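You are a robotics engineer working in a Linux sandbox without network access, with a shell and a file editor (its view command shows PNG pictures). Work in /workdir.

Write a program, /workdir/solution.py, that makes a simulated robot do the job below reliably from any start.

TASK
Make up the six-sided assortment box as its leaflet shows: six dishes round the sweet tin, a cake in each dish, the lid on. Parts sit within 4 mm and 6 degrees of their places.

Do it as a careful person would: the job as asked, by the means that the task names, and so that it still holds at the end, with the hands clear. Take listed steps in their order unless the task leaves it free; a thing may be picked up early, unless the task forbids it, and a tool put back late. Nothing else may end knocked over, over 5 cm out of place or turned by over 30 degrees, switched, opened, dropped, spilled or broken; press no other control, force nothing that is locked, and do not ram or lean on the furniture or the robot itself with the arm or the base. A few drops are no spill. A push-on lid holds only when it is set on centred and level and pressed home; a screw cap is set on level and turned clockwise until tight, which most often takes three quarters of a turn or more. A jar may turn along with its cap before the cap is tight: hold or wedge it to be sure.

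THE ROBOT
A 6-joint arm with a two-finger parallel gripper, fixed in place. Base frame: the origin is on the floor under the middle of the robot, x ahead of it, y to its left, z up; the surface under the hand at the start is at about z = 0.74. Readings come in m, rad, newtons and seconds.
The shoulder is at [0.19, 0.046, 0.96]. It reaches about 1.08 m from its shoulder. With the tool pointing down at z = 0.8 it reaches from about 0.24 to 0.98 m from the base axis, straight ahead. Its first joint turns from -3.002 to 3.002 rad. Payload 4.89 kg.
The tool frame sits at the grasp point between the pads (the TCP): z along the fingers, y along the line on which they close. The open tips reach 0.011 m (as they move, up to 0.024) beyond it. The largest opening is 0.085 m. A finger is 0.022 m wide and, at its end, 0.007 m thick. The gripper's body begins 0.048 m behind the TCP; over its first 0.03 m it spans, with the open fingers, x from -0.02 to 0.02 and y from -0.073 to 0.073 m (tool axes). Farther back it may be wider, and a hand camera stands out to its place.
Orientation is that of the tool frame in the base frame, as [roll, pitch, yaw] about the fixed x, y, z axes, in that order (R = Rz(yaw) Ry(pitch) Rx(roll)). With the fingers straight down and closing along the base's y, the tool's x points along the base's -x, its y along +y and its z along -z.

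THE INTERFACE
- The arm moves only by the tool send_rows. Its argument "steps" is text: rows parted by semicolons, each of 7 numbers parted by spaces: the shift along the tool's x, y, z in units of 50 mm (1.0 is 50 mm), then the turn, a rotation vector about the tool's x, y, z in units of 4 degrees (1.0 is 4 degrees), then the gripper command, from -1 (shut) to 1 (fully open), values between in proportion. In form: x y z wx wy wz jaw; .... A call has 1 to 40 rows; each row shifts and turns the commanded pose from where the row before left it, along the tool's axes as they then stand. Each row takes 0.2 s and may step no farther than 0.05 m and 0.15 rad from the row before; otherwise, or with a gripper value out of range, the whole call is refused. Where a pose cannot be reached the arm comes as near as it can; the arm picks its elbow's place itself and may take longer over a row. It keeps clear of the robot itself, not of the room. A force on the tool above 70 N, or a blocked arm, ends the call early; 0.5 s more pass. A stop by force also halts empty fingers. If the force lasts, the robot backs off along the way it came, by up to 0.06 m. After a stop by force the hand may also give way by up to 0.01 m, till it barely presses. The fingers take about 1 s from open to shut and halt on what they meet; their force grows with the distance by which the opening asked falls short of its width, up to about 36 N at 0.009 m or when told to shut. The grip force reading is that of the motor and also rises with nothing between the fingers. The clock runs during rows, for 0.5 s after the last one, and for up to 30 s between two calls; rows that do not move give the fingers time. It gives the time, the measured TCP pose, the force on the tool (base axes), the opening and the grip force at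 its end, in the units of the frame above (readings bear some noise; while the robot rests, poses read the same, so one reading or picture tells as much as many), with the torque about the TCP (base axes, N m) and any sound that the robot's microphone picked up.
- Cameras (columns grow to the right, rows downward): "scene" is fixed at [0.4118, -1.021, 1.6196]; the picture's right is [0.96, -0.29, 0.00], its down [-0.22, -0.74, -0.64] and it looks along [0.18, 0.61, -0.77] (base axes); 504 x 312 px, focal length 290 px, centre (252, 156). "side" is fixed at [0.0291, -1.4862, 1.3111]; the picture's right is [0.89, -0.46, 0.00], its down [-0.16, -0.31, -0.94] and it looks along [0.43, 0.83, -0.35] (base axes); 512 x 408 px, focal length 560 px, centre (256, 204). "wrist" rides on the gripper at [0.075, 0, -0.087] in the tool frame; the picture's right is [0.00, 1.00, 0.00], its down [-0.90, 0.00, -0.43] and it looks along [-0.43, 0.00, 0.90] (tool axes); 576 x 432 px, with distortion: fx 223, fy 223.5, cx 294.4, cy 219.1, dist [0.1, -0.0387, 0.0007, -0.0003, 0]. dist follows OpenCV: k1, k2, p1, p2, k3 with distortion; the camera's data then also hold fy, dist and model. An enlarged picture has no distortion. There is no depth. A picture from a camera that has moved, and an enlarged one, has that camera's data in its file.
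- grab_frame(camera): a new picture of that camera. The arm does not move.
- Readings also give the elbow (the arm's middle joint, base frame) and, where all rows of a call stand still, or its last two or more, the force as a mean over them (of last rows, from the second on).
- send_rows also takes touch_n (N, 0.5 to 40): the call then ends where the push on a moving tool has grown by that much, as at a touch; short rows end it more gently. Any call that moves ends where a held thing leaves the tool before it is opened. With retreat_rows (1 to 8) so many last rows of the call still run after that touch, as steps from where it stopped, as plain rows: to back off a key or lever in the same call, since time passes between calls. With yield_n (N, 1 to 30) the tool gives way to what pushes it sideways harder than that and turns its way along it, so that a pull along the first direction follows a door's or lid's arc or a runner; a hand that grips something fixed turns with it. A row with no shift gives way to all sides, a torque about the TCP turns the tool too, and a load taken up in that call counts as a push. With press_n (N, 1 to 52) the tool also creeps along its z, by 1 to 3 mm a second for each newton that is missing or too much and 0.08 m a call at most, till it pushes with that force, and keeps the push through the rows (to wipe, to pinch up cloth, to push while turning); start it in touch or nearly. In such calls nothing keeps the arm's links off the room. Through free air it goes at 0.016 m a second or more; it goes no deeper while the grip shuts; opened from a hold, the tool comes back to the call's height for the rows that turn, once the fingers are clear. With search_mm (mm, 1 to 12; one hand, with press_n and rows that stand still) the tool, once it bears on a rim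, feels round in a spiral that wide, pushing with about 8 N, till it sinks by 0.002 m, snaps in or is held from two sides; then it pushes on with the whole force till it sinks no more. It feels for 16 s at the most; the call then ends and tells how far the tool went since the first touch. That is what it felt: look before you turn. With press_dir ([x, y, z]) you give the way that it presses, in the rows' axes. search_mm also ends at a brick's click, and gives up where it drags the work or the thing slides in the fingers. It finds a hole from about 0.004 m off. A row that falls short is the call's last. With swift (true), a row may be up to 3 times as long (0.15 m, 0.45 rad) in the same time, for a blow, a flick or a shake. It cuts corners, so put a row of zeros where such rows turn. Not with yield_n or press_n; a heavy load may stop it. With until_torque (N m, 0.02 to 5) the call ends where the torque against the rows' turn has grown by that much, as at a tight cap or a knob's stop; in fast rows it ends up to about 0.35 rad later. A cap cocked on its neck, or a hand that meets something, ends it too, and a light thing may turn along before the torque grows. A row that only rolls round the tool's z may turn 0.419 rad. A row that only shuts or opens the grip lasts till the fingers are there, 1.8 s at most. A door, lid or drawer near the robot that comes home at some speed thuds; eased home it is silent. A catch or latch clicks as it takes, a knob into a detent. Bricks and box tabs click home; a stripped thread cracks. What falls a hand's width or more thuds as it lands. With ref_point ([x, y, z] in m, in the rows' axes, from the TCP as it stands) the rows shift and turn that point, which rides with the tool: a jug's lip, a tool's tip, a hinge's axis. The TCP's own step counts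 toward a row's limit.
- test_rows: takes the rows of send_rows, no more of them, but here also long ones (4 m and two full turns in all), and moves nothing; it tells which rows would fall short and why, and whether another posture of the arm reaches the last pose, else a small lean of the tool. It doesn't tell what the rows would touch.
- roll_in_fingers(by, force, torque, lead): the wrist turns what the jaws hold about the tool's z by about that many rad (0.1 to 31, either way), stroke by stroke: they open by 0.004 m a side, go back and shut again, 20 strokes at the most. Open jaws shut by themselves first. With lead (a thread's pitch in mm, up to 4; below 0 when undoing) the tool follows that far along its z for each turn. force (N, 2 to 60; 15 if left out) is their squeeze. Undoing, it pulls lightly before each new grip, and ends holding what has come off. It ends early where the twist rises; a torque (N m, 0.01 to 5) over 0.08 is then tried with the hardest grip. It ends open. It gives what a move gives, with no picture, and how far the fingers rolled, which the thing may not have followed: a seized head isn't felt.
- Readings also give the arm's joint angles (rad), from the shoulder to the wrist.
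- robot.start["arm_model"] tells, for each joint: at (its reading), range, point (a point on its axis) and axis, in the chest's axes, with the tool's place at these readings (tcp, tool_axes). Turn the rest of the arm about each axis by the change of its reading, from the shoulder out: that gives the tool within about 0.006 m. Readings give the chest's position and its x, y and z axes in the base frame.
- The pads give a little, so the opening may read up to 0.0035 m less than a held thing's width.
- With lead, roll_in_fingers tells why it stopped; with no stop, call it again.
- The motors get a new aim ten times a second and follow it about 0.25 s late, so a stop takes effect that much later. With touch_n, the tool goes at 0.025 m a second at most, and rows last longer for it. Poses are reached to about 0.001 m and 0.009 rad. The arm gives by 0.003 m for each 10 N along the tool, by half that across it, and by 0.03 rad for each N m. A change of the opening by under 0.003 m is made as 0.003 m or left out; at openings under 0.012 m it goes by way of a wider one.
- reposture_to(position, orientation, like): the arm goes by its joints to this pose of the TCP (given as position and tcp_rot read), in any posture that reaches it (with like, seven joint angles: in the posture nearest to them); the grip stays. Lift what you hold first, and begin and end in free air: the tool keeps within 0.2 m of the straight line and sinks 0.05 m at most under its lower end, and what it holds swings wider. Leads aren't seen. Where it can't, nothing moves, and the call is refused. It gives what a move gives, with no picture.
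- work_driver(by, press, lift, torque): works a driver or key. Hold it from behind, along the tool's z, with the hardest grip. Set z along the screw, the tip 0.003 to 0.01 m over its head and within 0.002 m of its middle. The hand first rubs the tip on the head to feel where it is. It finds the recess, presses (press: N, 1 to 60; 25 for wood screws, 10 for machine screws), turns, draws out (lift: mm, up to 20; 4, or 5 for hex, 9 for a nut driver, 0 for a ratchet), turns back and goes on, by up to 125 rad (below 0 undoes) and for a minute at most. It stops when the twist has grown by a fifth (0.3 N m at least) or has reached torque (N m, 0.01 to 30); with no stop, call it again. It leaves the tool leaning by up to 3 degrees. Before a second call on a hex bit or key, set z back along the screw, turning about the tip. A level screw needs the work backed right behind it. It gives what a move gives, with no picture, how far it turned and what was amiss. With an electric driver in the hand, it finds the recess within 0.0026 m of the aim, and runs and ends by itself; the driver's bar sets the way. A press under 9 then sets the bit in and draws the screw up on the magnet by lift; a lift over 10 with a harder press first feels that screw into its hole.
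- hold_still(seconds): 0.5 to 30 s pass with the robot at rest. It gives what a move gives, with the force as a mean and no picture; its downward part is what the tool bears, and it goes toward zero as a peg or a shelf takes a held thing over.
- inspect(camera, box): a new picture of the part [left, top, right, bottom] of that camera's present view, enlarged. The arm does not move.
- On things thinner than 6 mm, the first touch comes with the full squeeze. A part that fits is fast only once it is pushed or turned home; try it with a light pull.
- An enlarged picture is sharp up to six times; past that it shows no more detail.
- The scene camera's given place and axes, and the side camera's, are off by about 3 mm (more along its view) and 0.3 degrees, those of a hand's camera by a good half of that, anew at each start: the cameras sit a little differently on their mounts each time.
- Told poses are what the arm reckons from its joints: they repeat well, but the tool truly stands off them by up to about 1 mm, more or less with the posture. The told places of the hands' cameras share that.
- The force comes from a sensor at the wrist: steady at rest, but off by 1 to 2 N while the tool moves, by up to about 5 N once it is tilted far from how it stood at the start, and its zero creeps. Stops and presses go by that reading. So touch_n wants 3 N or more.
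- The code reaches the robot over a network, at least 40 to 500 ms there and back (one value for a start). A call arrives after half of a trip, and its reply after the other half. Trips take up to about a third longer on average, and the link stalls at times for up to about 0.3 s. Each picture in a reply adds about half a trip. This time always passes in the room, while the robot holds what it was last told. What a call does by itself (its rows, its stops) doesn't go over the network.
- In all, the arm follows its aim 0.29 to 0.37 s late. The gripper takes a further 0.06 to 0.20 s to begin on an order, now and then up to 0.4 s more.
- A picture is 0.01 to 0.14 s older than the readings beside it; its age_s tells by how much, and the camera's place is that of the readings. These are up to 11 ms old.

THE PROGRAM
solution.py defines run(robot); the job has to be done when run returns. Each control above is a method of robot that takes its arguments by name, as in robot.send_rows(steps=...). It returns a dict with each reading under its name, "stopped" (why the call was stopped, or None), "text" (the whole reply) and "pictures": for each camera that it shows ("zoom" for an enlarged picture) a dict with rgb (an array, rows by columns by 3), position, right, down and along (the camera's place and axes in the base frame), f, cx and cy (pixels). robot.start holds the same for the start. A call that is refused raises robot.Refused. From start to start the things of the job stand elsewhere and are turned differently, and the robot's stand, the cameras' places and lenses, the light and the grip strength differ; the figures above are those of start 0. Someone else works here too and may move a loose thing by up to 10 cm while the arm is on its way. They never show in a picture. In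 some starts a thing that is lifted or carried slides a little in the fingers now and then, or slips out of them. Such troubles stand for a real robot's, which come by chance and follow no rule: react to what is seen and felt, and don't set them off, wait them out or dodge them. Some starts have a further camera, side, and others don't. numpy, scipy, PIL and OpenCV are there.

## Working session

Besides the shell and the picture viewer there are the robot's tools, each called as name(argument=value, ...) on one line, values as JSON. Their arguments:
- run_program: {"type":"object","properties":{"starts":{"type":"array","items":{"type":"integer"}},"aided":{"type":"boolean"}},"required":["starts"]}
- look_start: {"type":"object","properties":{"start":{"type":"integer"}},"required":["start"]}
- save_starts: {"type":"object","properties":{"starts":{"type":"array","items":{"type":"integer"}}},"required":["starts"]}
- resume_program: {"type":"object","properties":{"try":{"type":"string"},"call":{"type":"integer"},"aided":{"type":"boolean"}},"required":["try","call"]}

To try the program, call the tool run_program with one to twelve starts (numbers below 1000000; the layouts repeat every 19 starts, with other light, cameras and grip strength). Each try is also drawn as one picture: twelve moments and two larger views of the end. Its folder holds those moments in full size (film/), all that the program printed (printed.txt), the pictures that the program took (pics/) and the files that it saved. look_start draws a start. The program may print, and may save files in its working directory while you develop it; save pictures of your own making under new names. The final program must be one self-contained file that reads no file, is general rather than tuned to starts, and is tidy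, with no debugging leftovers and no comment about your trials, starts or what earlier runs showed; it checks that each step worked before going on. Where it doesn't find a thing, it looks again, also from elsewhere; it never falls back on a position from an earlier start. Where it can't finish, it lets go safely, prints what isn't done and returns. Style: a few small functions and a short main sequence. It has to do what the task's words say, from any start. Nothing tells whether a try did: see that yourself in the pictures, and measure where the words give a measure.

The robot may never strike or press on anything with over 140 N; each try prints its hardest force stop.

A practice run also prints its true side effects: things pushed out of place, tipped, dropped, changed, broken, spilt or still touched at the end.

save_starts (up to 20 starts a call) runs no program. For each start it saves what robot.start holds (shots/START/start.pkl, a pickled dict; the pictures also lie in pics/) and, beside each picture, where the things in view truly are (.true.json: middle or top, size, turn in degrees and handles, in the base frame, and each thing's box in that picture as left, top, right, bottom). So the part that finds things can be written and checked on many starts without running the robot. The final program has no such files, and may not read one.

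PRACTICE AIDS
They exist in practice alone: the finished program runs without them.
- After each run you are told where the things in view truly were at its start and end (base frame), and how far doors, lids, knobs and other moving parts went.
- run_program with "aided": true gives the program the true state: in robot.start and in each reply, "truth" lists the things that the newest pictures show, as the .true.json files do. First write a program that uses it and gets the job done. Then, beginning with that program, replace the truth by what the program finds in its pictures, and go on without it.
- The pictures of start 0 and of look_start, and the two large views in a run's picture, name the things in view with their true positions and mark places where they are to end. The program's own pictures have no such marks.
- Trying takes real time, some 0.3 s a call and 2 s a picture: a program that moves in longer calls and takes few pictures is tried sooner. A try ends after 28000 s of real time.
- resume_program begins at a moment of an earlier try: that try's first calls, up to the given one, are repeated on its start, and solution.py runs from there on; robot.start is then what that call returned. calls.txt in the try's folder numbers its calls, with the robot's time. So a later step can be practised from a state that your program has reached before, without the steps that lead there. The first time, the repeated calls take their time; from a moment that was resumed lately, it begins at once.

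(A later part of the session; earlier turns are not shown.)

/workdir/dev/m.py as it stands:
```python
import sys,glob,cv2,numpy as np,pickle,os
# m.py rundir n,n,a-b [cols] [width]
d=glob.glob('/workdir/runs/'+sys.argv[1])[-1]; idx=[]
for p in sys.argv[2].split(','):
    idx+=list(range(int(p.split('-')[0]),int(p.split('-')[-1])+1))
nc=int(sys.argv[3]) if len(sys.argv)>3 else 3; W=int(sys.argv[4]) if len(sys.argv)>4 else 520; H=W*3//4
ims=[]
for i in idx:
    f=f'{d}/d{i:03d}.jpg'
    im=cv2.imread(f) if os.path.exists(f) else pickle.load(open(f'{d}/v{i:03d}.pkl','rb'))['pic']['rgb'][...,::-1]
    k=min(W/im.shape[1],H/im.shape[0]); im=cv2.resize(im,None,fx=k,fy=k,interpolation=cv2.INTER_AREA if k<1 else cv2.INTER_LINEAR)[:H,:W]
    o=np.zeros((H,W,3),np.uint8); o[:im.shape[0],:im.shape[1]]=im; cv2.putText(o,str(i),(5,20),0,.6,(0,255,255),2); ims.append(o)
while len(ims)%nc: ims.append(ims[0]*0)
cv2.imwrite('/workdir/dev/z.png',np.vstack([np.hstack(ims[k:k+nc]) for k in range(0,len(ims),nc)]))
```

```bash
cd /workdir && cat > dev/l.sh <<'E'
#!/bin/bash
# l.sh run 'from' 'to' [all]
f=$(ls -d /workdir/runs/$1 | tail -1)/log.txt
sed -n "/$2/,/$3/p" $f | if [ -z "$4" ]; then grep -vE "^ *[0-9.]+ +(text|send [0-9]+ .*\] +$)|cpu 0.[01]$|> (lower|roomiest|let_go|check|plan)" ; else grep -v " text "; fi | sed 's/  */ /g; s/the commanded pose is now the measured one//; s/{.touch_n.: 4.0}/T/' | cut -c1-${W:-170}
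E
chmod +x dev/l.sh; dev/l.sh 010_start0 'fill 6' 'fill 8' | head -90; python dev/m.py 010_start0 61-76 4 440
```

```text
 222.1 > fill 6
 222.1 > examine tin(825.7 -680.4 z0.0 y0.0 t0.0)
 225.8 fit#44 examine tin(830.8 -674.6 z0.0 y3.6 t0.0) q1.00 d [0.1 1.8 0. ] [0. 0. 3.6]
 225.8 > set_aside lid(830.4 -635.5 z0.0 y28.8 t0.0)
 225.8 > survey
 229.1 fit#45 refind_base base(809.7 -381.5 z0.0 y-4.5 t0.0) q1.00 d [0. 0.1 0. ] [0. 0. 0.1]
 248.0 > examine lid(823.3 -632.8 z0.0 y0.0 t0.0)
 256.9 fit#52 examine knob(830.2 -635.3 z0.0 y-0.0 t0.0) q1.00 d [-0. -0.5 0. ] [ 0. 0. -0.]
 256.9 fit#52 examine lid(830.2 -635.3 z0.0 y28.9 t0.0) q0.33 d [0. 0. 0.] [ 0. 0. -1.1]
 256.9 < examine lid(830.2 -635.3 z0.0 y28.9 t0.0) cpu 0.2
 256.9 loose tin(826.3 -680.8 z0.0 y0.0 t0.0) lotus(610.3 -437.8 z0.0 y0.0 t0.0) lotus(583.3 -329.8 z0.0 y0.0 t0.0) mung(478.3 -479.8 z0.0 y0.0 t0.0) mung(532.3 -761.8 z0
 256.9 > examine lid(830.4 -635.5 z0.0 y28.8 t0.0)
 258.6 fit#53 examine knob(830.4 -635.6 z0.0 y-0.0 t0.0) q1.00 d [-0. -0.1 0. ] [ 0. 0. -0.]
 258.6 fit#53 examine lid(830.4 -635.6 z0.0 y28.8 t0.0) q0.36 d [0. 0. 0.] [ 0. 0. -1.2]
 258.6 < examine lid(830.4 -635.6 z0.0 y28.8 t0.0) cpu 0.2
 258.6 > pick_up lid(830.4 -635.6 z0.0 y28.8 t0.0) [822 -633 z82.4 h-0.26 l0.48 r0.00]
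 265.0 fit#54 pick_up knob(830.3 -635.3 z0.0 y28.8 t0.0) q1.00 d [-0. 0.3 0. ] [ 0. 0. -0.]
 267.4 send 8 [822 -633 z82.4 h-0.26 l0.48 r0.00] gap 55/54.7 F0.0 err [ 0.3 0.1 -0. ] [ 2. -4.7 2.9] f [-0.3 -0.1 0.4] T 
 271.2 fit#55 see_held knob(830.9 -635.3 z59.5 y28.7 t0.1) q0.62 d [ 0.4 -0.4 -0. ] [ 0. -0. 0.]
 271.2 fit#55 see_held lid(830.7 -634.8 z59.5 y28.0 t0.5) q0.21 d [ 0.1 0.5 -0. ] [ 0.5 -0.1 -0.7]
 271.2 > put_down lid(640.0 -135.0 z0.0 y28.8 t0.0)
 276.5 fit#56 see_held knob(642.7 -134.5 z30.1 y28.6 t0.2) q0.29 d [ 0.9 -0.8 1.1] [ 0. -0. -0.]
 276.5 fit#56 see_held lid(643.0 -134.5 z30.1 y28.4 t0.2) q0.10 d [ 0.3 -0.1 0. ] [-0.1 -0.3 -0.2]
 276.5 ! put_down the lid is not in the fingers
 276.5 ! set_aside the lid is not in the fingers
 276.5 > free_hand
 276.5 fit#57 see_held knob(642.8 -134.5 z30.2 y28.6 t0.2) q0.36 d [ 1. -0.9 1.2] [ 0. -0. -0.]
 276.5 fit#57 see_held lid(642.8 -134.6 z30.2 y28.7 t0.3) q0.04 d [-0.1 -0. -0. ] [-0. 0.1 0.1]
 281.6 > survey
 284.6 fit#58 refind_base base(810.3 -381.5 z0.0 y-4.4 t0.0) q1.00 d [0.6 0. 0. ] [0. 0. 0.1]
 300.8 > examine lid(634.2 -135.0 z0.0 y0.0 t0.0)
 308.9 fit#65 examine knob(633.8 -132.0 z0.0 y0.0 t0.0) q0.71 d [ 0.6 -0. 0. ] [0. 0. 0.]
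 308.9 fit#65 examine lid(633.8 -132.0 z0.0 y29.9 t0.0) q0.29 d [0. 0. 0.] [ 0. 0. -0.1]
 308.9 < examine lid(633.8 -132.0 z0.0 y29.9 t0.0) cpu 0.2
 308.9 loose tin(826.2 -672.0 z0.0 y0.0 t0.0) lotus(610.2 -438.0 z0.0 y0.0 t0.0) lotus(583.2 -330.0 z0.0 y0.0 t0.0) mung(478.2 -480.0 z0.0 y0.0 t0.0) mung(532.2 -762.0 z0
 308.9 > examine tin(826.2 -672.0 z0.0 y0.0 t0.0)
 313.4 fit#66 examine tin(830.8 -674.7 z0.0 y3.3 t0.0) q1.00 d [-0.4 0.3 0. ] [0. 0. 3.3]
 313.4 > pick_up tin(830.8 -674.7 z0.0 y3.3 t0.0) [823 -673 z51.1 h-0.26 l0.60 r0.00]
 319.1 fit#67 pick_up tin(830.7 -674.6 z0.0 y3.3 t0.0) q0.88 d [-0. 0.1 0. ] [ 0. 0. -0.]
 321.5 send 8 [823 -673 z51.1 h-0.26 l0.60 r0.00] gap 80/80.4 F0.1 err [ 0.2 -0.8 0.1] [1.5 0.6 1.1] f [ 0. 0.6 -0.8] T 
 325.5 fit#68 see_held tin(830.7 -674.8 z44.8 y3.3 t0.1) q0.89 d [ 0.1 -0.7 0.2] [-0.1 -0. -0.1]
 325.5 > seat tin(0.0 0.0 z-735.5 y0.0 t0.0) 6
 328.9 fit#69 see_held tin(810.9 -381.6 z31.7 y-4.5 t0.3) q0.89 d [ 0.2 -0.1 0.2] [0. 0.1 0. ]
 328.9 fit#69 seat base(810.7 -381.3 z0.0 y-4.2 t0.0) q0.74 d [0.3 0.2 0. ] [0. 0. 0.3]
 332.9 send 10 [803 -378 z55.6 h-0.39 l0.60 r0.00] gap 53/57.3 F16.6 err [ 0. -0.1 0.7] [-2. -4.3 3.3] f [ 0.6 -0.3 1.6] T 
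 338.8 fit#70 refind_base base(810.3 -381.6 z0.0 y-4.4 t0.0) q1.00 d [-0.4 -0.3 0. ] [ 0. 0. -0.3]
 338.8 fit#70 check tin(809.5 -381.3 z4.4 y0.0 t0.0) q0.96 d [ 0.3 0.3 -0.1] [0. 0. 0.]
 338.8 > fill 7
 338.8 > examine lotus(583.2 -330.0 z0.0 y0.0 t0.0)
 341.5 fit#71 examine lotus(582.5 -328.5 z-1.3 y0.0 t0.0) q1.00 d [ 0.3 -0.5 -1.3] [0. 0. 0.]
 341.5 pattern lotus(582.5 -328.5 z-1.3 y10.0 t0.0)
 341.5 < examine lotus(582.5 -328.5 z-1.3 y10.0 t0.0) cpu 0.3
 341.5 < plan ([581 -327 z40.8 h-0.79 l0.12 r0.00], lotus(885.1 -387.4 z7.5 y-4.4 t0.0)) cpu 0.2
 341.5 > pick_up lotus(582.5 -328.5 z-1.3 y10.0 t0.0) [581 -327 z40.8 h-0.79 l0.12 r0.00]
 345.0 fit#72 pick_up lotus(582.7 -328.5 z-0.6 y10.0 t0.0) q0.91 d [ 0.3 -0. 0.7] [ 0. 0. -0.]
 347.2 send 7 [581 -327 z41.5 h-0.79 l0.12 r0.00] gap 60/60.3 F0.1 err [-0.1 0.2 -0.7] [ 4.6 -0.4 0.2] f [ 0.2 -0.1 -0.3] T 
 350.6 fit#73 see_held lotus(583.2 -328.4 z44.3 y10.0 t0.1) q0.38 d [ 0.4 -0.4 -0.3] [0.1 0. 0. ]
 350.6 ! pick_up the lotus is not in the fingers
 350.6 > free_hand
 350.6 fit#74 see_held lotus(583.2 -328.4 z44.2 y10.0 t0.1) q0.40 d [ 0.3 -0.4 -0.3] [ 0. 0. -0.]
 351.9 > put_down lotus(582.7 -328.5 z-0.6 y10.0 t0.0)
 353.4 fit#75 see_held lotus(583.1 -327.9 z28.8 y9.9 t0.3) q0.44 d [-0.1 -0.1 -0.4] [ 0.1 0.1 -0. ]
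 356.4 send 11 [581 -326 z42.0 h-0.78 l0.12 r-0.01] gap 37/38.8 F3.4 err [ 0.4 -0.3 0.4] [ 4.4 4.6 -0. ] f [ 0.4 0.3 -0.3] T 
 361.1 > survey
 364.1 fit#76 refind_base base(810.1 -381.6 z0.0 y-4.5 t0.0) q1.00 d [-0.2 0. 0. ] [ 0. 0. -0.]
 379.7 > examine lid(633.4 -134.4 z0.0 y0.0 t0.0)
 386.3 fit#83 examine knob(633.7 -131.6 z0.0 y0.0 t0.0) q0.75 d [0.4 0.7 0. ] [0. 0. 0.]
 386.3 fit#83 examine lid(633.7 -131.6 z0.0 y30.3 t0.0) q0.33 d [-0. 0. 0.] [0. 0. 0.3]
 386.3 < examine lid(633.7 -131.6 z0.0 y30.3 t0.0) cpu 0.2
 386.3 loose lotus(609.4 -437.4 z0.0 y0.0 t0.0) lotus(582.4 -329.4 z0.0 y0.0 t0.0) mung(480.4 -479.4 z0.0 y0.0 t0.0) mung(531.4 -761.4 z0.0 y0.0 t0.0) taro(498.4 -365.4 z
 386.3 > examine lotus(582.4 -329.4 z0.0 y0.0 t0.0)
 388.9 fit#84 examine lotus(582.4 -328.2 z-1.1 y0.0 t0.0) q1.00 d [-0. 0.2 -1.1] [0. 0. 0.]
 388.9 pattern lotus(582.4 -328.2 z-1.1 y10.0 t0.0)
 388.9 < examine lotus(582.4 -328.2 z-1.1 y10.0 t0.0) cpu 0.2
 388.9 < plan ([581 -330 z41.0 h1.05 l0.12 r0.00], lotus(884.9 -387.4 z7.5 y-4.5 t0.0)) cpu 0.2
 388.9 > pick_up lotus(582.4 -328.2 z-1.1 y10.0 t0.0) [581 -330 z41.0 h1.05 l0.12 r0.00]
 392.8 fit#85 pick_up lotus(582.3 -328.0 z-1.0 y10.0 t0.0) q0.79 d [-0. 0.2 0.2] [0. 0. 0.]
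 395.0 send 7 [581 -330 z41.2 h1.05 l0.12 r0.00] gap 60/60.1 F0.3 err [ 0.6 0.6 -0.1] [ 4.4 -4.4 -5.8] f [ 0. -0.1 0. ] T 
 398.4 fit#86 see_held lotus(582.3 -327.3 z44.4 y10.0 t0.1) q0.53 d [ 0.7 0.6 -0.2] [ 0. -0. -0.]
 398.4 > seat lotus(75.0 0.0 z-732.5 y0.0 t0.0) 7
 402.0 fit#87 see_held lotus(885.3 -386.6 z35.1 y-4.2 t0.2) q0.47 d [ 0.1 0.2 -0.4] [-0. 0. 0.]
 402.0 fit#87 seat base(809.9 -381.6 z0.0 y-4.5 t0.0) q1.00 d [-0.2 -0. 0. ] [ 0. 0. -0.1]
 405.9 send 10 [883 -389 z51.0 h0.79 l0.12 r0.00] gap 37/38.4 F2.7 err [-0.5 -0.7 0.3] [ 0. 5.3 -3.3] f [-0.2 0. -0.2] T 
 411.3 fit#88 refind_base base(810.2 -381.2 z0.0 y-4.5 t0.0) q1.00 d [0.3 0.4 0. ] [0. 0. 0.]
 411.3 fit#88 check lotus(883.1 -389.3 z7.6 y-0.0 t0.0) q0.71 d [6.1 1.8 0.1] [ 0. 0. -0.]
 411.3 pattern lotus(883.1 -389.3 z7.6 y57.0 t0.0)
 411.3 < check (lotus(883.1 -389.3 z7.6 y57.0 t0.0), False) cpu 0.2
 411.3 > examine lotus(884.0 -388.2 z7.8 y-4.7 t0.3)
 414.9 fit#89 examine lotus(883.5 -389.4 z7.7 y0.0 t0.0) q1.00 d [-0.5 -0.2 -0.1] [0. 0. 0.]
 414.9 pattern lotus(883.5 -389.4 z7.7 y57.0 t0.0)
```

View /workdir/runs/010_start0/film.png

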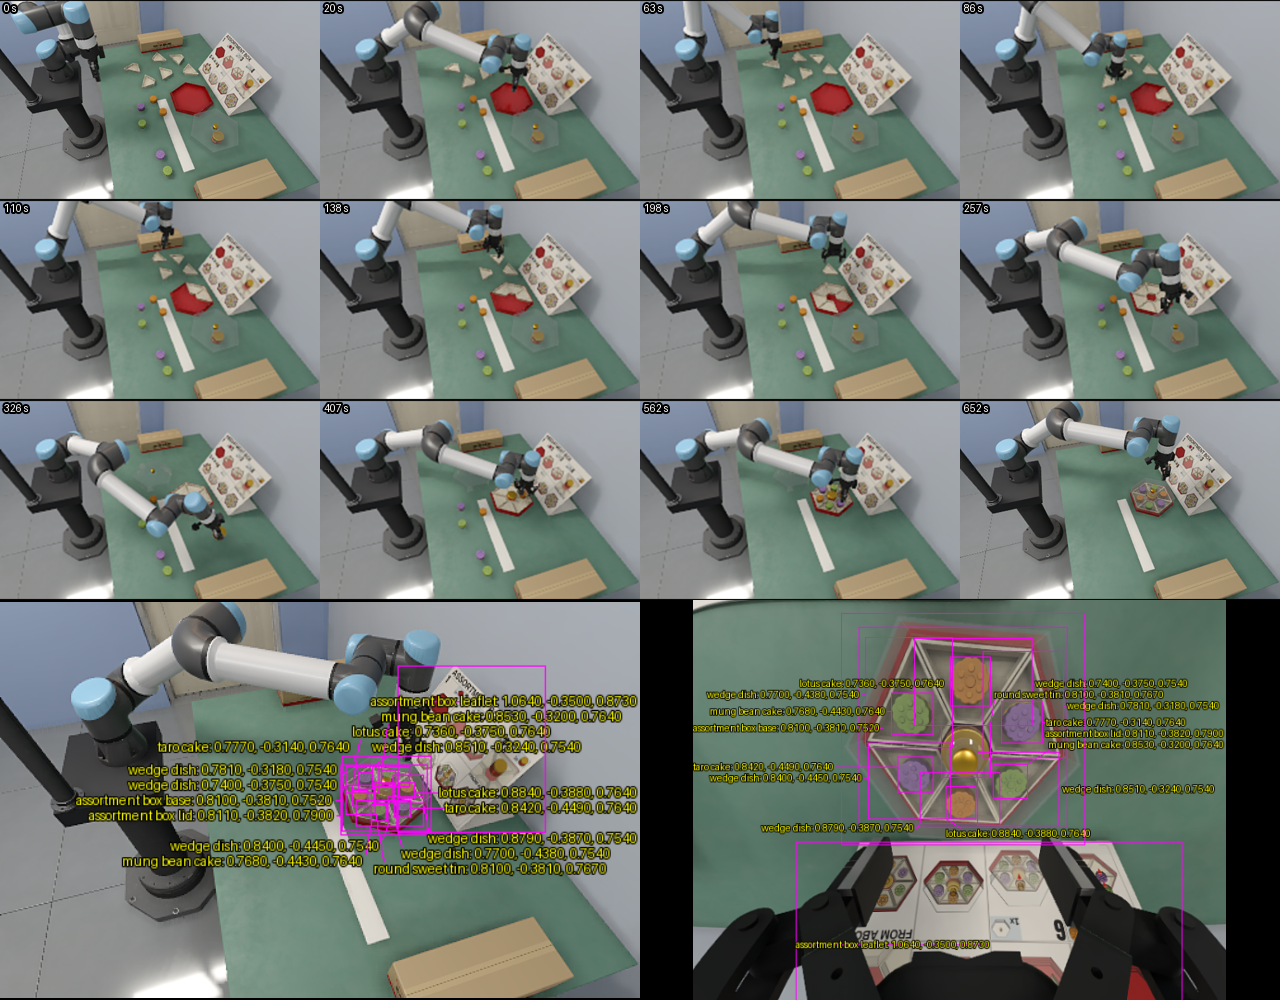

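```bash
cd /workdir && ls && wc -l src/*.py && cat src/a_shapes.py src/b_vision.py
```

```text
build.sh
dev
pics
runs
shots
solution.py
src
start0
  143 src/a_shapes.py
  257 src/b_vision.py
  170 src/c_arm.py
  182 src/d_bench.py
  274 src/e_steps.py
 1026 total
"""Makes up the six-sided assortment box: dishes, tin, cakes and lid, in the leaflet's order.

Everything is found with the wrist camera: roughly by colour and outline in top-down maps, then
exactly by fitting each part's edges. Lengths are in metres, angles in radians, base frame.
"""
import itertools
import math
from collections import namedtuple

import cv2
import numpy as np
from scipy.ndimage import gaussian_filter1d
from scipy.optimize import least_squares
from scipy.spatial.transform import Rotation

TABLE = 0.74
UP = np.array([0.0, 0.0, 1.0])
SIXTH = math.pi / 3


class Trouble(Exception):
    """A step did not work out; the text says how."""


# ---------------------------------------------------------------- geometry

def turn(vector):
    return Rotation.from_rotvec(vector).as_matrix()


def wrap(angle, period=2 * math.pi):
    return (angle + period / 2) % period - period / 2


def bearing(angle):
    return np.stack([np.cos(angle), np.sin(angle), np.zeros_like(angle)], -1)


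def apart(a, b):
    return math.hypot(a[0] - b[0], a[1] - b[1])


def regular(sides, apothem):
    """Corners of a regular polygon that has a side facing +x."""
    return bearing((np.arange(sides) - 0.5) * 2 * math.pi / sides) * apothem / math.cos(math.pi / sides)


def side_normals(corners):
    sides = np.roll(corners, -1, 0) - corners
    return np.cross(sides, UP) / np.linalg.norm(sides, axis=1)[:, None]


def outside(corners, points):
    """How far the points lie outside a convex polygon, seen from above (below 0: inside)."""
    normals = side_normals(corners)
    return (points @ normals.T - (normals * corners).sum(1)).max(-1)


# ---------------------------------------------------------------- the parts

# Short pieces of edge. Each has several possible places (point), one for every step of the part's
# profile; the one that lies farthest out for the camera is the one that shows.
Edges = namedtuple('Edges', 'point outward stretch')
Shape = namedtuple('Shape', 'outline face top period edges channel tones')


def edge_pieces(corners, profile, length, inner=False):
    """Pieces along a polygon; profile lists (inset, height)."""
    pieces = []
    for a, b, normal in zip(corners, np.roll(corners, -1, 0), side_normals(corners)):
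        side = np.linalg.norm(b - a)
        used = side - 0.016 if side > 0.02 else side
        count = max(1, round(used / length))
        for offset in (np.arange(count) + 0.5 - count / 2) * used / count:
            middle = (a + b) / 2 + (b - a) / side * offset
            pieces.append(([middle - normal * inset + UP * z for inset, z in profile],
                           -normal if inner else normal, (b - a) / side * used / count))
    return pieces


def make_shape(outline, face, top, period, pieces, channel, tones):
    edges = Edges(*(np.array(column) for column in zip(*pieces)))
    return Shape(outline, face, top, period, edges, np.float32(channel), tones)


def round_shape(radius, face, top, profile, channel, tones, period=0.0):
    outline = regular(24, radius)
    return make_shape(outline, face, top, period, edge_pieces(outline, profile, 1), channel, tones)


WEDGE = np.array([[0.0382, -0.0616, 0], [0.0382, 0.0616, 0], [-0.0382, 0.0175, 0], [-0.0382, -0.0175, 0]])
WALL = 0.003
FLARE = 0.122                           # a dish's walls lean outward by this angle
CAKES = ('lotus', 'mung', 'taro')       # anticlockwise, from the side that faces the leaflet
SHAPES = {
    'base': make_shape(regular(6, 0.118), 0.018, 0.025, SIXTH,
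                       edge_pieces(regular(6, 0.118), [(0, 0), (0, 0.012), (0.006, 0.021), (0.0075, 0.025)], 0.01),
                       (1, -1, 0), ('red',)),
    'dish': make_shape(WEDGE, 0.019, 0.019, 2 * math.pi,
                       edge_pieces(WEDGE, [(0, 0.019)], 0.006) + edge_pieces(WEDGE, [(WALL, 0.019)], 0.006, True),
                       (0.3, 0.4, 0.3), ('pale', 'carton', 'grey')),
    'lid': make_shape(regular(6, 0.1157), 0.050, 0.050, SIXTH,
                      edge_pieces(regular(6, 0.1157), [(0, 0.050)], 0.015), (5, -4, 0), ()),
    'knob': round_shape(0.013, 0.074, 0.076, [(0.0025, 0.052), (0, 0.062), (0, 0.074)], (0, 1, -1), ('gold',)),
    'tin': round_shape(0.029, 0.044, 0.044, [(0.001, 0.001), (0, 0.034), (0, 0.043)], (0, 1, -1),
                       ('gold', 'veiled gold')),
    **{kind: round_shape(0.021, 0.029, 0.030, [(0.001, 0), (0, 0.010), (0, 0.028)],
                         (0, -1, 1) if kind == 'taro' else (0, 1, -1), (kind,), SIXTH) for kind in CAKES},
}


class Thing(namedtuple('Thing', 'kind p R')):
    """A part with the place of the middle of its foot and its axes."""

    @classmethod
    def upright(cls, kind, p, yaw=0.0):
        return cls(kind, np.array(p, float), turn(UP * yaw))

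    shape = property(lambda self: SHAPES[self.kind])
    yaw = property(lambda self: math.atan2(self.R[1, 0] - self.R[0, 1], self.R[0, 0] + self.R[1, 1]))
    tilt = property(lambda self: math.acos(min(1.0, self.R[2, 2])))
    outline = property(lambda self: self.place(self.shape.outline) * [1, 1, 0])
    top = property(lambda self: self.body()[:, 2].max())

    def place(self, points):
        return self.p + np.asarray(points) @ self.R.T

    def body(self, margin=0.0):
        """Corners of a prism round the part."""
        outline = self.shape.outline * (1 + margin / np.linalg.norm(self.shape.outline, axis=1, keepdims=True))
        return self.place(np.concatenate([outline - UP * margin, outline + UP * (self.shape.top + margin)]))

    def nudged(self, change):
        """The part shifted and turned in its own axes."""
        return Thing(self.kind, self.place(change[:3]), self.R @ turn(change[3:6]))

    def seen_from(self, frame):
        """The part in the axes of a frame: anything that has a place p and axes R."""
        return Thing(self.kind, frame.R.T @ (self.p - frame.p), frame.R.T @ self.R)

    def carried(self, frame):
        """The reverse of seen_from."""
        return Thing(self.kind, frame.p + frame.R @ self.p, frame.R @ self.R)


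# ---------------------------------------------------------------- pictures

# Colours as (log red/green, log blue/green), counted from the table's own colour.
TONES = {'table': (0.0, 0.0), 'pale': (0.24, 0.02), 'grey': (0.19, 0.17), 'carton': (0.34, -0.16),
         'red': (1.1, 0.08), 'lotus': (0.53, -0.56), 'mung': (0.06, -0.38), 'taro': (0.42, 0.42),
         'gold': (0.38, -0.92), 'veiled gold': (0.34, -0.42)}


def chroma(rgb):
    light = np.log(cv2.GaussianBlur(rgb.astype(np.float32), (0, 0), 0.8) + 12)
    return light[..., [0, 2]] - light[..., [1]]


def table_tone(pictures):
    """The colour of the green table top in this light."""
    tones = np.concatenate([chroma(picture['rgb']).reshape(-1, 2) for picture in pictures])
    return np.median(tones[(tones[:, 0] < -0.1) & (abs(tones[:, 1] + 0.15) < 0.17)], 0)


class View:
    """An undistorted picture. mount is the camera's offset and turn from its told place."""

    def __init__(self, picture, tone, mount):
        self.rgb = picture['rgb'].astype(np.float32)
        self.told = np.array(picture['position'])
        self.told_axes = Rotation.from_matrix(np.array([picture[k] for k in ('right', 'down', 'along')]).T).as_matrix()
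        self.f, self.middle = picture['f'], np.array([picture['cx'], picture['cy']]) - 0.5
        self.remount(mount)
        offsets = (chroma(picture['rgb']) - tone)[..., None, :] - np.float32(list(TONES.values()))
        self.tone = (offsets ** 2).sum(-1).argmin(-1)
        self.clear = self.clear_of_hand()

    def remount(self, mount):
        self.eye, self.axes = self.told + self.told_axes @ mount[:3], self.told_axes @ turn(mount[3:])

    def clear_of_hand(self):
        """1 where neither the black gripper nor a blank margin fills the picture."""
        rows = (np.arange(len(self.rgb))[:, None] - self.middle[1]) / self.f
        dark = (cv2.blur(self.rgb, (3, 3)).max(2) < 52) & (rows > 0.06)
        dark = cv2.morphologyEx(dark.astype(np.uint8), cv2.MORPH_OPEN, np.ones((5, 5), np.uint8))
        dark = cv2.dilate(dark, np.ones((2 * round(0.012 * self.f) + 1,) * 2, np.uint8))
        return np.float32((dark == 0) & self.rgb.any(2))

    def pixels(self, points):
        local = (points - self.eye) @ self.axes
        return self.middle + self.f * local[..., :2] / np.maximum(local[..., 2:], 1e-3)

    def hide(self, points):
        """Takes a convex body that is in the way out of the view."""
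        corners = cv2.convexHull(np.int32(self.pixels(points).clip(-9999, 9999)))
        cv2.fillConvexPoly(self.clear, corners, 0)

    def mask(self, tones):
        return np.float32(np.isin(self.tone, [list(TONES).index(tone) for tone in tones]))


def sample(image, pixels):
    flat = np.float32(np.clip(pixels, -9, 9999)).reshape(len(pixels), -1, 2)
    return cv2.remap(image, flat, None, cv2.INTER_LINEAR).reshape(pixels.shape[:-1])


def level_grid(middle, span, cell, z):
    """Points of a square map at the height z; rows run along y, columns along x."""
    steps = np.arange(-round(span / cell), round(span / cell) + 1) * cell
    x, y = np.meshgrid(middle[0] + steps, middle[1] + steps)
    return np.stack([x, y, np.full_like(x, z)], -1)


def tone_maps(views, tones, grid):
    """For each view: where the grid shows one of the tones, and where it shows at all."""
    pixels = [view.pixels(grid) for view in views]
    seen = np.array([sample(view.clear, at) > 0.9 for view, at in zip(views, pixels)], np.float32)
    return np.array([sample(view.mask(tones), at) for view, at in zip(views, pixels)]) * seen, seen


def spot(views, kind, middle, span, cell, hidden=(), foot=TABLE, least=0.55, tones=None):
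    """Rough places of the parts of one kind, best first. The polygons in hidden count as unseen."""
    shape = SHAPES[kind]
    grid = level_grid(middle, span, cell, foot + shape.face)
    hits, seen = tone_maps(views, tones or shape.tones, grid)
    share, seen = hits.sum(0) / np.maximum(seen.sum(0), 1), seen.max(0)
    for polygon in hidden:
        seen[outside(polygon, grid) < 0.002] = 0
    size = np.linalg.norm(shape.outline, axis=1).max()
    patch = level_grid((0, 0), 1.25 * size + 0.008, cell, 0)
    yaws = np.arange(0, shape.period, math.radians(6)) if len(shape.outline) <= 6 else [0.0]

    def mean_in(region):
        kernel = np.float32(region) / region.sum()
        total, cover = (cv2.filter2D(m, -1, kernel, borderType=cv2.BORDER_CONSTANT) for m in (share * seen, seen))
        return total / np.maximum(cover, 0.4)

    best, best_yaw = np.full(share.shape, -1.0), np.zeros(share.shape)
    for yaw in yaws:
        depth = outside(shape.outline @ turn(UP * yaw).T, patch)
        score = mean_in(depth < 0) - mean_in((depth > 0) & (depth < max(0.008, 0.22 * size)))
        best_yaw[score > best], best = yaw, np.maximum(best, score)
    found = []
    while best.max() > least:
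        at = np.unravel_index(best.argmax(), best.shape)
        found.append(Thing.upright(kind, [*grid[at][:2], foot], best_yaw[at]))
        best[np.linalg.norm(grid - grid[at], axis=-1) < 0.9 * size] = -1
    return found


def opened(mask, size):
    disc = cv2.getStructuringElement(cv2.MORPH_ELLIPSE, (size, size))
    return cv2.morphologyEx(np.uint8(mask), cv2.MORPH_OPEN, disc) > 0


def grown(mask, size):
    return cv2.dilate(np.uint8(mask), cv2.getStructuringElement(cv2.MORPH_ELLIPSE, (size, size))) > 0


def hull(points):
    corners = cv2.approxPolyDP(cv2.convexHull(np.float32(points[:, :2])), 0.003, True)[:, 0]
    return np.c_[corners, np.zeros(len(corners))]


class TableMap:
    """Where the table is bare, and the outlines and tops of the cartons and the leaflet on it."""
    CELL = 0.005

    def __init__(self, views, base):
        self.grid = level_grid((0.4, 0), 1.1, self.CELL, TABLE + 0.004)
        table, seen = tone_maps(views, ('table',), self.grid)
        self.bare = table.max(0) > 0.5
        labels = cv2.connectedComponents(np.uint8(opened(table.sum(0) > 0.7 * seen.sum(0), 7)))[1]
        self.outline = hull(self.grid[labels == np.bincount(labels[labels > 0]).argmax()])
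        edge = outside(self.outline, self.grid)
        covered = ~self.bare & (seen.max(0) > 0) & (edge < 0.06) & (outside(base.outline, self.grid) > 0.02)
        wide = grown(opened(covered, 17), 7) & covered
        self.tall = []
        for tone, height in (('carton', 0.095), ('pale', 0.27)):
            share = tone_maps(views, (tone,), self.grid)[0].sum(0) / np.maximum(seen.sum(0), 1)
            core = opened(wide & (cv2.blur(share, (7, 7)) > 0.4), 7) & (edge < 0)
            count, labels = cv2.connectedComponents(np.uint8(grown(core, 21) & wide))
            self.tall += [(hull(self.grid[labels == label]), TABLE + height) for label in range(1, count)
                          if core[labels == label].sum() * self.CELL ** 2 > 0.01]

    def open_at(self, p):
        return outside(self.outline, p) < 0 and all(outside(polygon, p) > 0 for polygon, _ in self.tall)


# ---------------------------------------------------------------- edge fitting

Trace = namedtuple('Trace', 'point pixel across scale shown')


def trace(view, thing, reach):
    """Looks across each piece of the part's edges, this far to both sides, for the edge in the picture."""
    edges = thing.shape.edges
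    rays = edges.point - thing.R.T @ (view.eye - thing.p)
    slant = (rays * edges.outward[:, None]).sum(-1) / np.maximum(-rays[..., 2], 1e-3)
    point = edges.point[np.arange(len(rays)), slant.argmax(1)]
    at = view.pixels(thing.place(point))
    along = view.pixels(thing.place(point + edges.stretch / 2)) - view.pixels(thing.place(point - edges.stretch / 2))
    out = (view.pixels(thing.place(point + edges.outward * 1e-3)) - at) * 1e3
    across = along[:, ::-1] * [1, -1] / np.linalg.norm(along, axis=1)[:, None]
    across *= np.sign((across * out).sum(1))[:, None]
    scale = (across * out).sum(1)                                   # pixels to a metre
    limit = np.maximum(reach * scale, 1.5)[:, None]
    steps = np.arange(-4 * round(limit.max().clip(2, 60) + 2), 4 * round(limit.max().clip(2, 60) + 2) + 1) / 4
    pixels = (at[:, None, None] + across[:, None, None] * steps[:, None, None]
              + along[:, None, None] * np.linspace(-0.45, 0.45, 11)[:, None])
    near = abs(steps) <= limit
    shown = ((sample(view.clear, pixels).min(2) > 0.9) | (abs(steps) > limit + 2)).all(1)
    fall = -4 * gaussian_filter1d(sample(view.rgb @ thing.shape.channel, pixels).mean(2), 3.5, axis=1, order=1)
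    peaks = near & (fall >= np.roll(fall, 1, 1)) & (fall > np.roll(fall, -1, 1)) & (fall > 2.5)
    best = (peaks * np.sqrt(abs(fall)) * (1 - 0.3 * (steps / limit) ** 2)).argmax(1)
    good = shown & peaks.any(1)
    return Trace(point[good], (at + across * steps[best][:, None])[good], across[good], scale[good], shown.sum())


def misfit(view, thing, found):
    """Distances in millimetres from the traced edges to the part's."""
    return 1e3 * ((view.pixels(thing.place(found.point)) - found.pixel) * found.across).sum(1) / found.scale


def fit(view, guess, spread, reaches=(0.004, 0.002, 0.001), pivot=None):
    """Moves the part onto its edges in the picture. spread says, in mm and mrad, how far the guess may
    be off along and about its own axes, or the pivot's. Returns the part and the share of its visible
    edges that fit."""
    pivot = pivot or guess
    rider = guess.seen_from(pivot)

    def moved(change):
        return rider.carried(pivot.nudged(1e-3 * change * spread))

    change = np.zeros(6)
    for reach in reaches:
        found = trace(view, moved(change), reach)
        for _ in range(6):
            errors = misfit(view, moved(change), found)
            slopes = np.array([misfit(view, moved(change + step), found) - errors for step in np.eye(6) / 100]).T * 100
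            weighted = slopes.T * 2 / (1 + (errors / (250 * reach)) ** 2)
            change -= np.linalg.solve(weighted @ slopes + np.eye(6), weighted @ errors + change)
    thing = moved(change)
    fitting = (abs(misfit(view, thing, found)) < 0.7).sum()
    return thing, fitting / max(found.shown, 0.3 * len(thing.shape.edges.point))


def fit_mount(views, base):
    """How the camera sits on the hand, from views of the base with the hand turned several ways.
    Returns that, the base, and the typical misfit in millimetres."""
    spread = np.array([2, 2, 4, 3, 3, 3, 20, 20, 0, 0, 0, 100]) * 1e-3

    def settle(change):
        for view in views:
            view.remount((change * spread)[:6])
        return base.nudged((change * spread)[6:])

    def errors(change):
        thing = settle(change)
        return np.concatenate([misfit(view, thing, found) for view, found in zip(views, traces)] + [0.3 * change])

    change = np.zeros(12)
    for reach in (0.009, 0.004, 0.002, 0.001):
        thing = settle(change)
        traces = [trace(view, thing, reach) for view in views]
        change = least_squares(errors, change, loss='soft_l1', f_scale=200 * reach).x
    thing = settle(change)
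    worst = max(np.median(abs(misfit(view, thing, found))) if len(found.point) > max(8, found.shown / 2) else 9
                for view, found in zip(views, traces))
    return (change * spread)[:6], thing, worst


def read_pattern(view, cake):
    """The cake turned so that one of the six dots on its top points along x, and tilted so that
    the pattern's middle is where the picture shows it. None if no pattern shows."""
    cell, span = 0.00025, 0.024
    light = sample(view.rgb.mean(2), view.pixels(cake.place(level_grid((0, 0), span, cell, 0.029))))
    grooves = np.sqrt(np.maximum(0, cv2.GaussianBlur(light, (0, 0), 3) - cv2.GaussianBlur(light, (0, 0), 1.2)))
    yaws = np.radians(np.arange(60))
    ring = bearing(np.arange(16) * math.pi / 8)
    dots = (0.012 * bearing(yaws[:, None] + np.arange(6) * SIXTH))[:, :, None] + 0.0034 * ring
    lines = np.concatenate([dots.reshape(60, -1, 3), np.tile(0.006 * ring, (60, 2, 1))], 1)
    middles = level_grid((0, 0), 0.005, 0.0005, 0).reshape(-1, 1, 1, 3)
    score = sample(grooves, ((middles + lines)[..., :2] + span) / cell).mean(2)
    middle, yaw = np.unravel_index(score.argmax(), score.shape)
    if score.max() < 1.2 * score[:, abs(wrap(yaws - yaws[yaw], SIXTH)) > 0.25].max():
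        return None
    offset = middles[middle].ravel()
    R = turn(np.cross(UP, offset) / 0.010 * (np.linalg.norm(offset) > 0.0012))
    return Thing(cake.kind, cake.place(0.019 * (UP - R @ UP)), cake.R @ R @ turn(UP * yaws[yaw]))


def lid_yaw(view, knob):
    """The turn at which the clear lid's faint edges show best round its knob."""
    yaws = np.radians(np.arange(0, 60, 2))
    fitting = []
    for yaw in yaws:
        found = trace(view, Thing.upright('lid', knob.p, yaw), 0.0015)
        fitting.append(len(found.point) / max(found.shown, 12))
    return yaws[np.argmax(fitting)]
```

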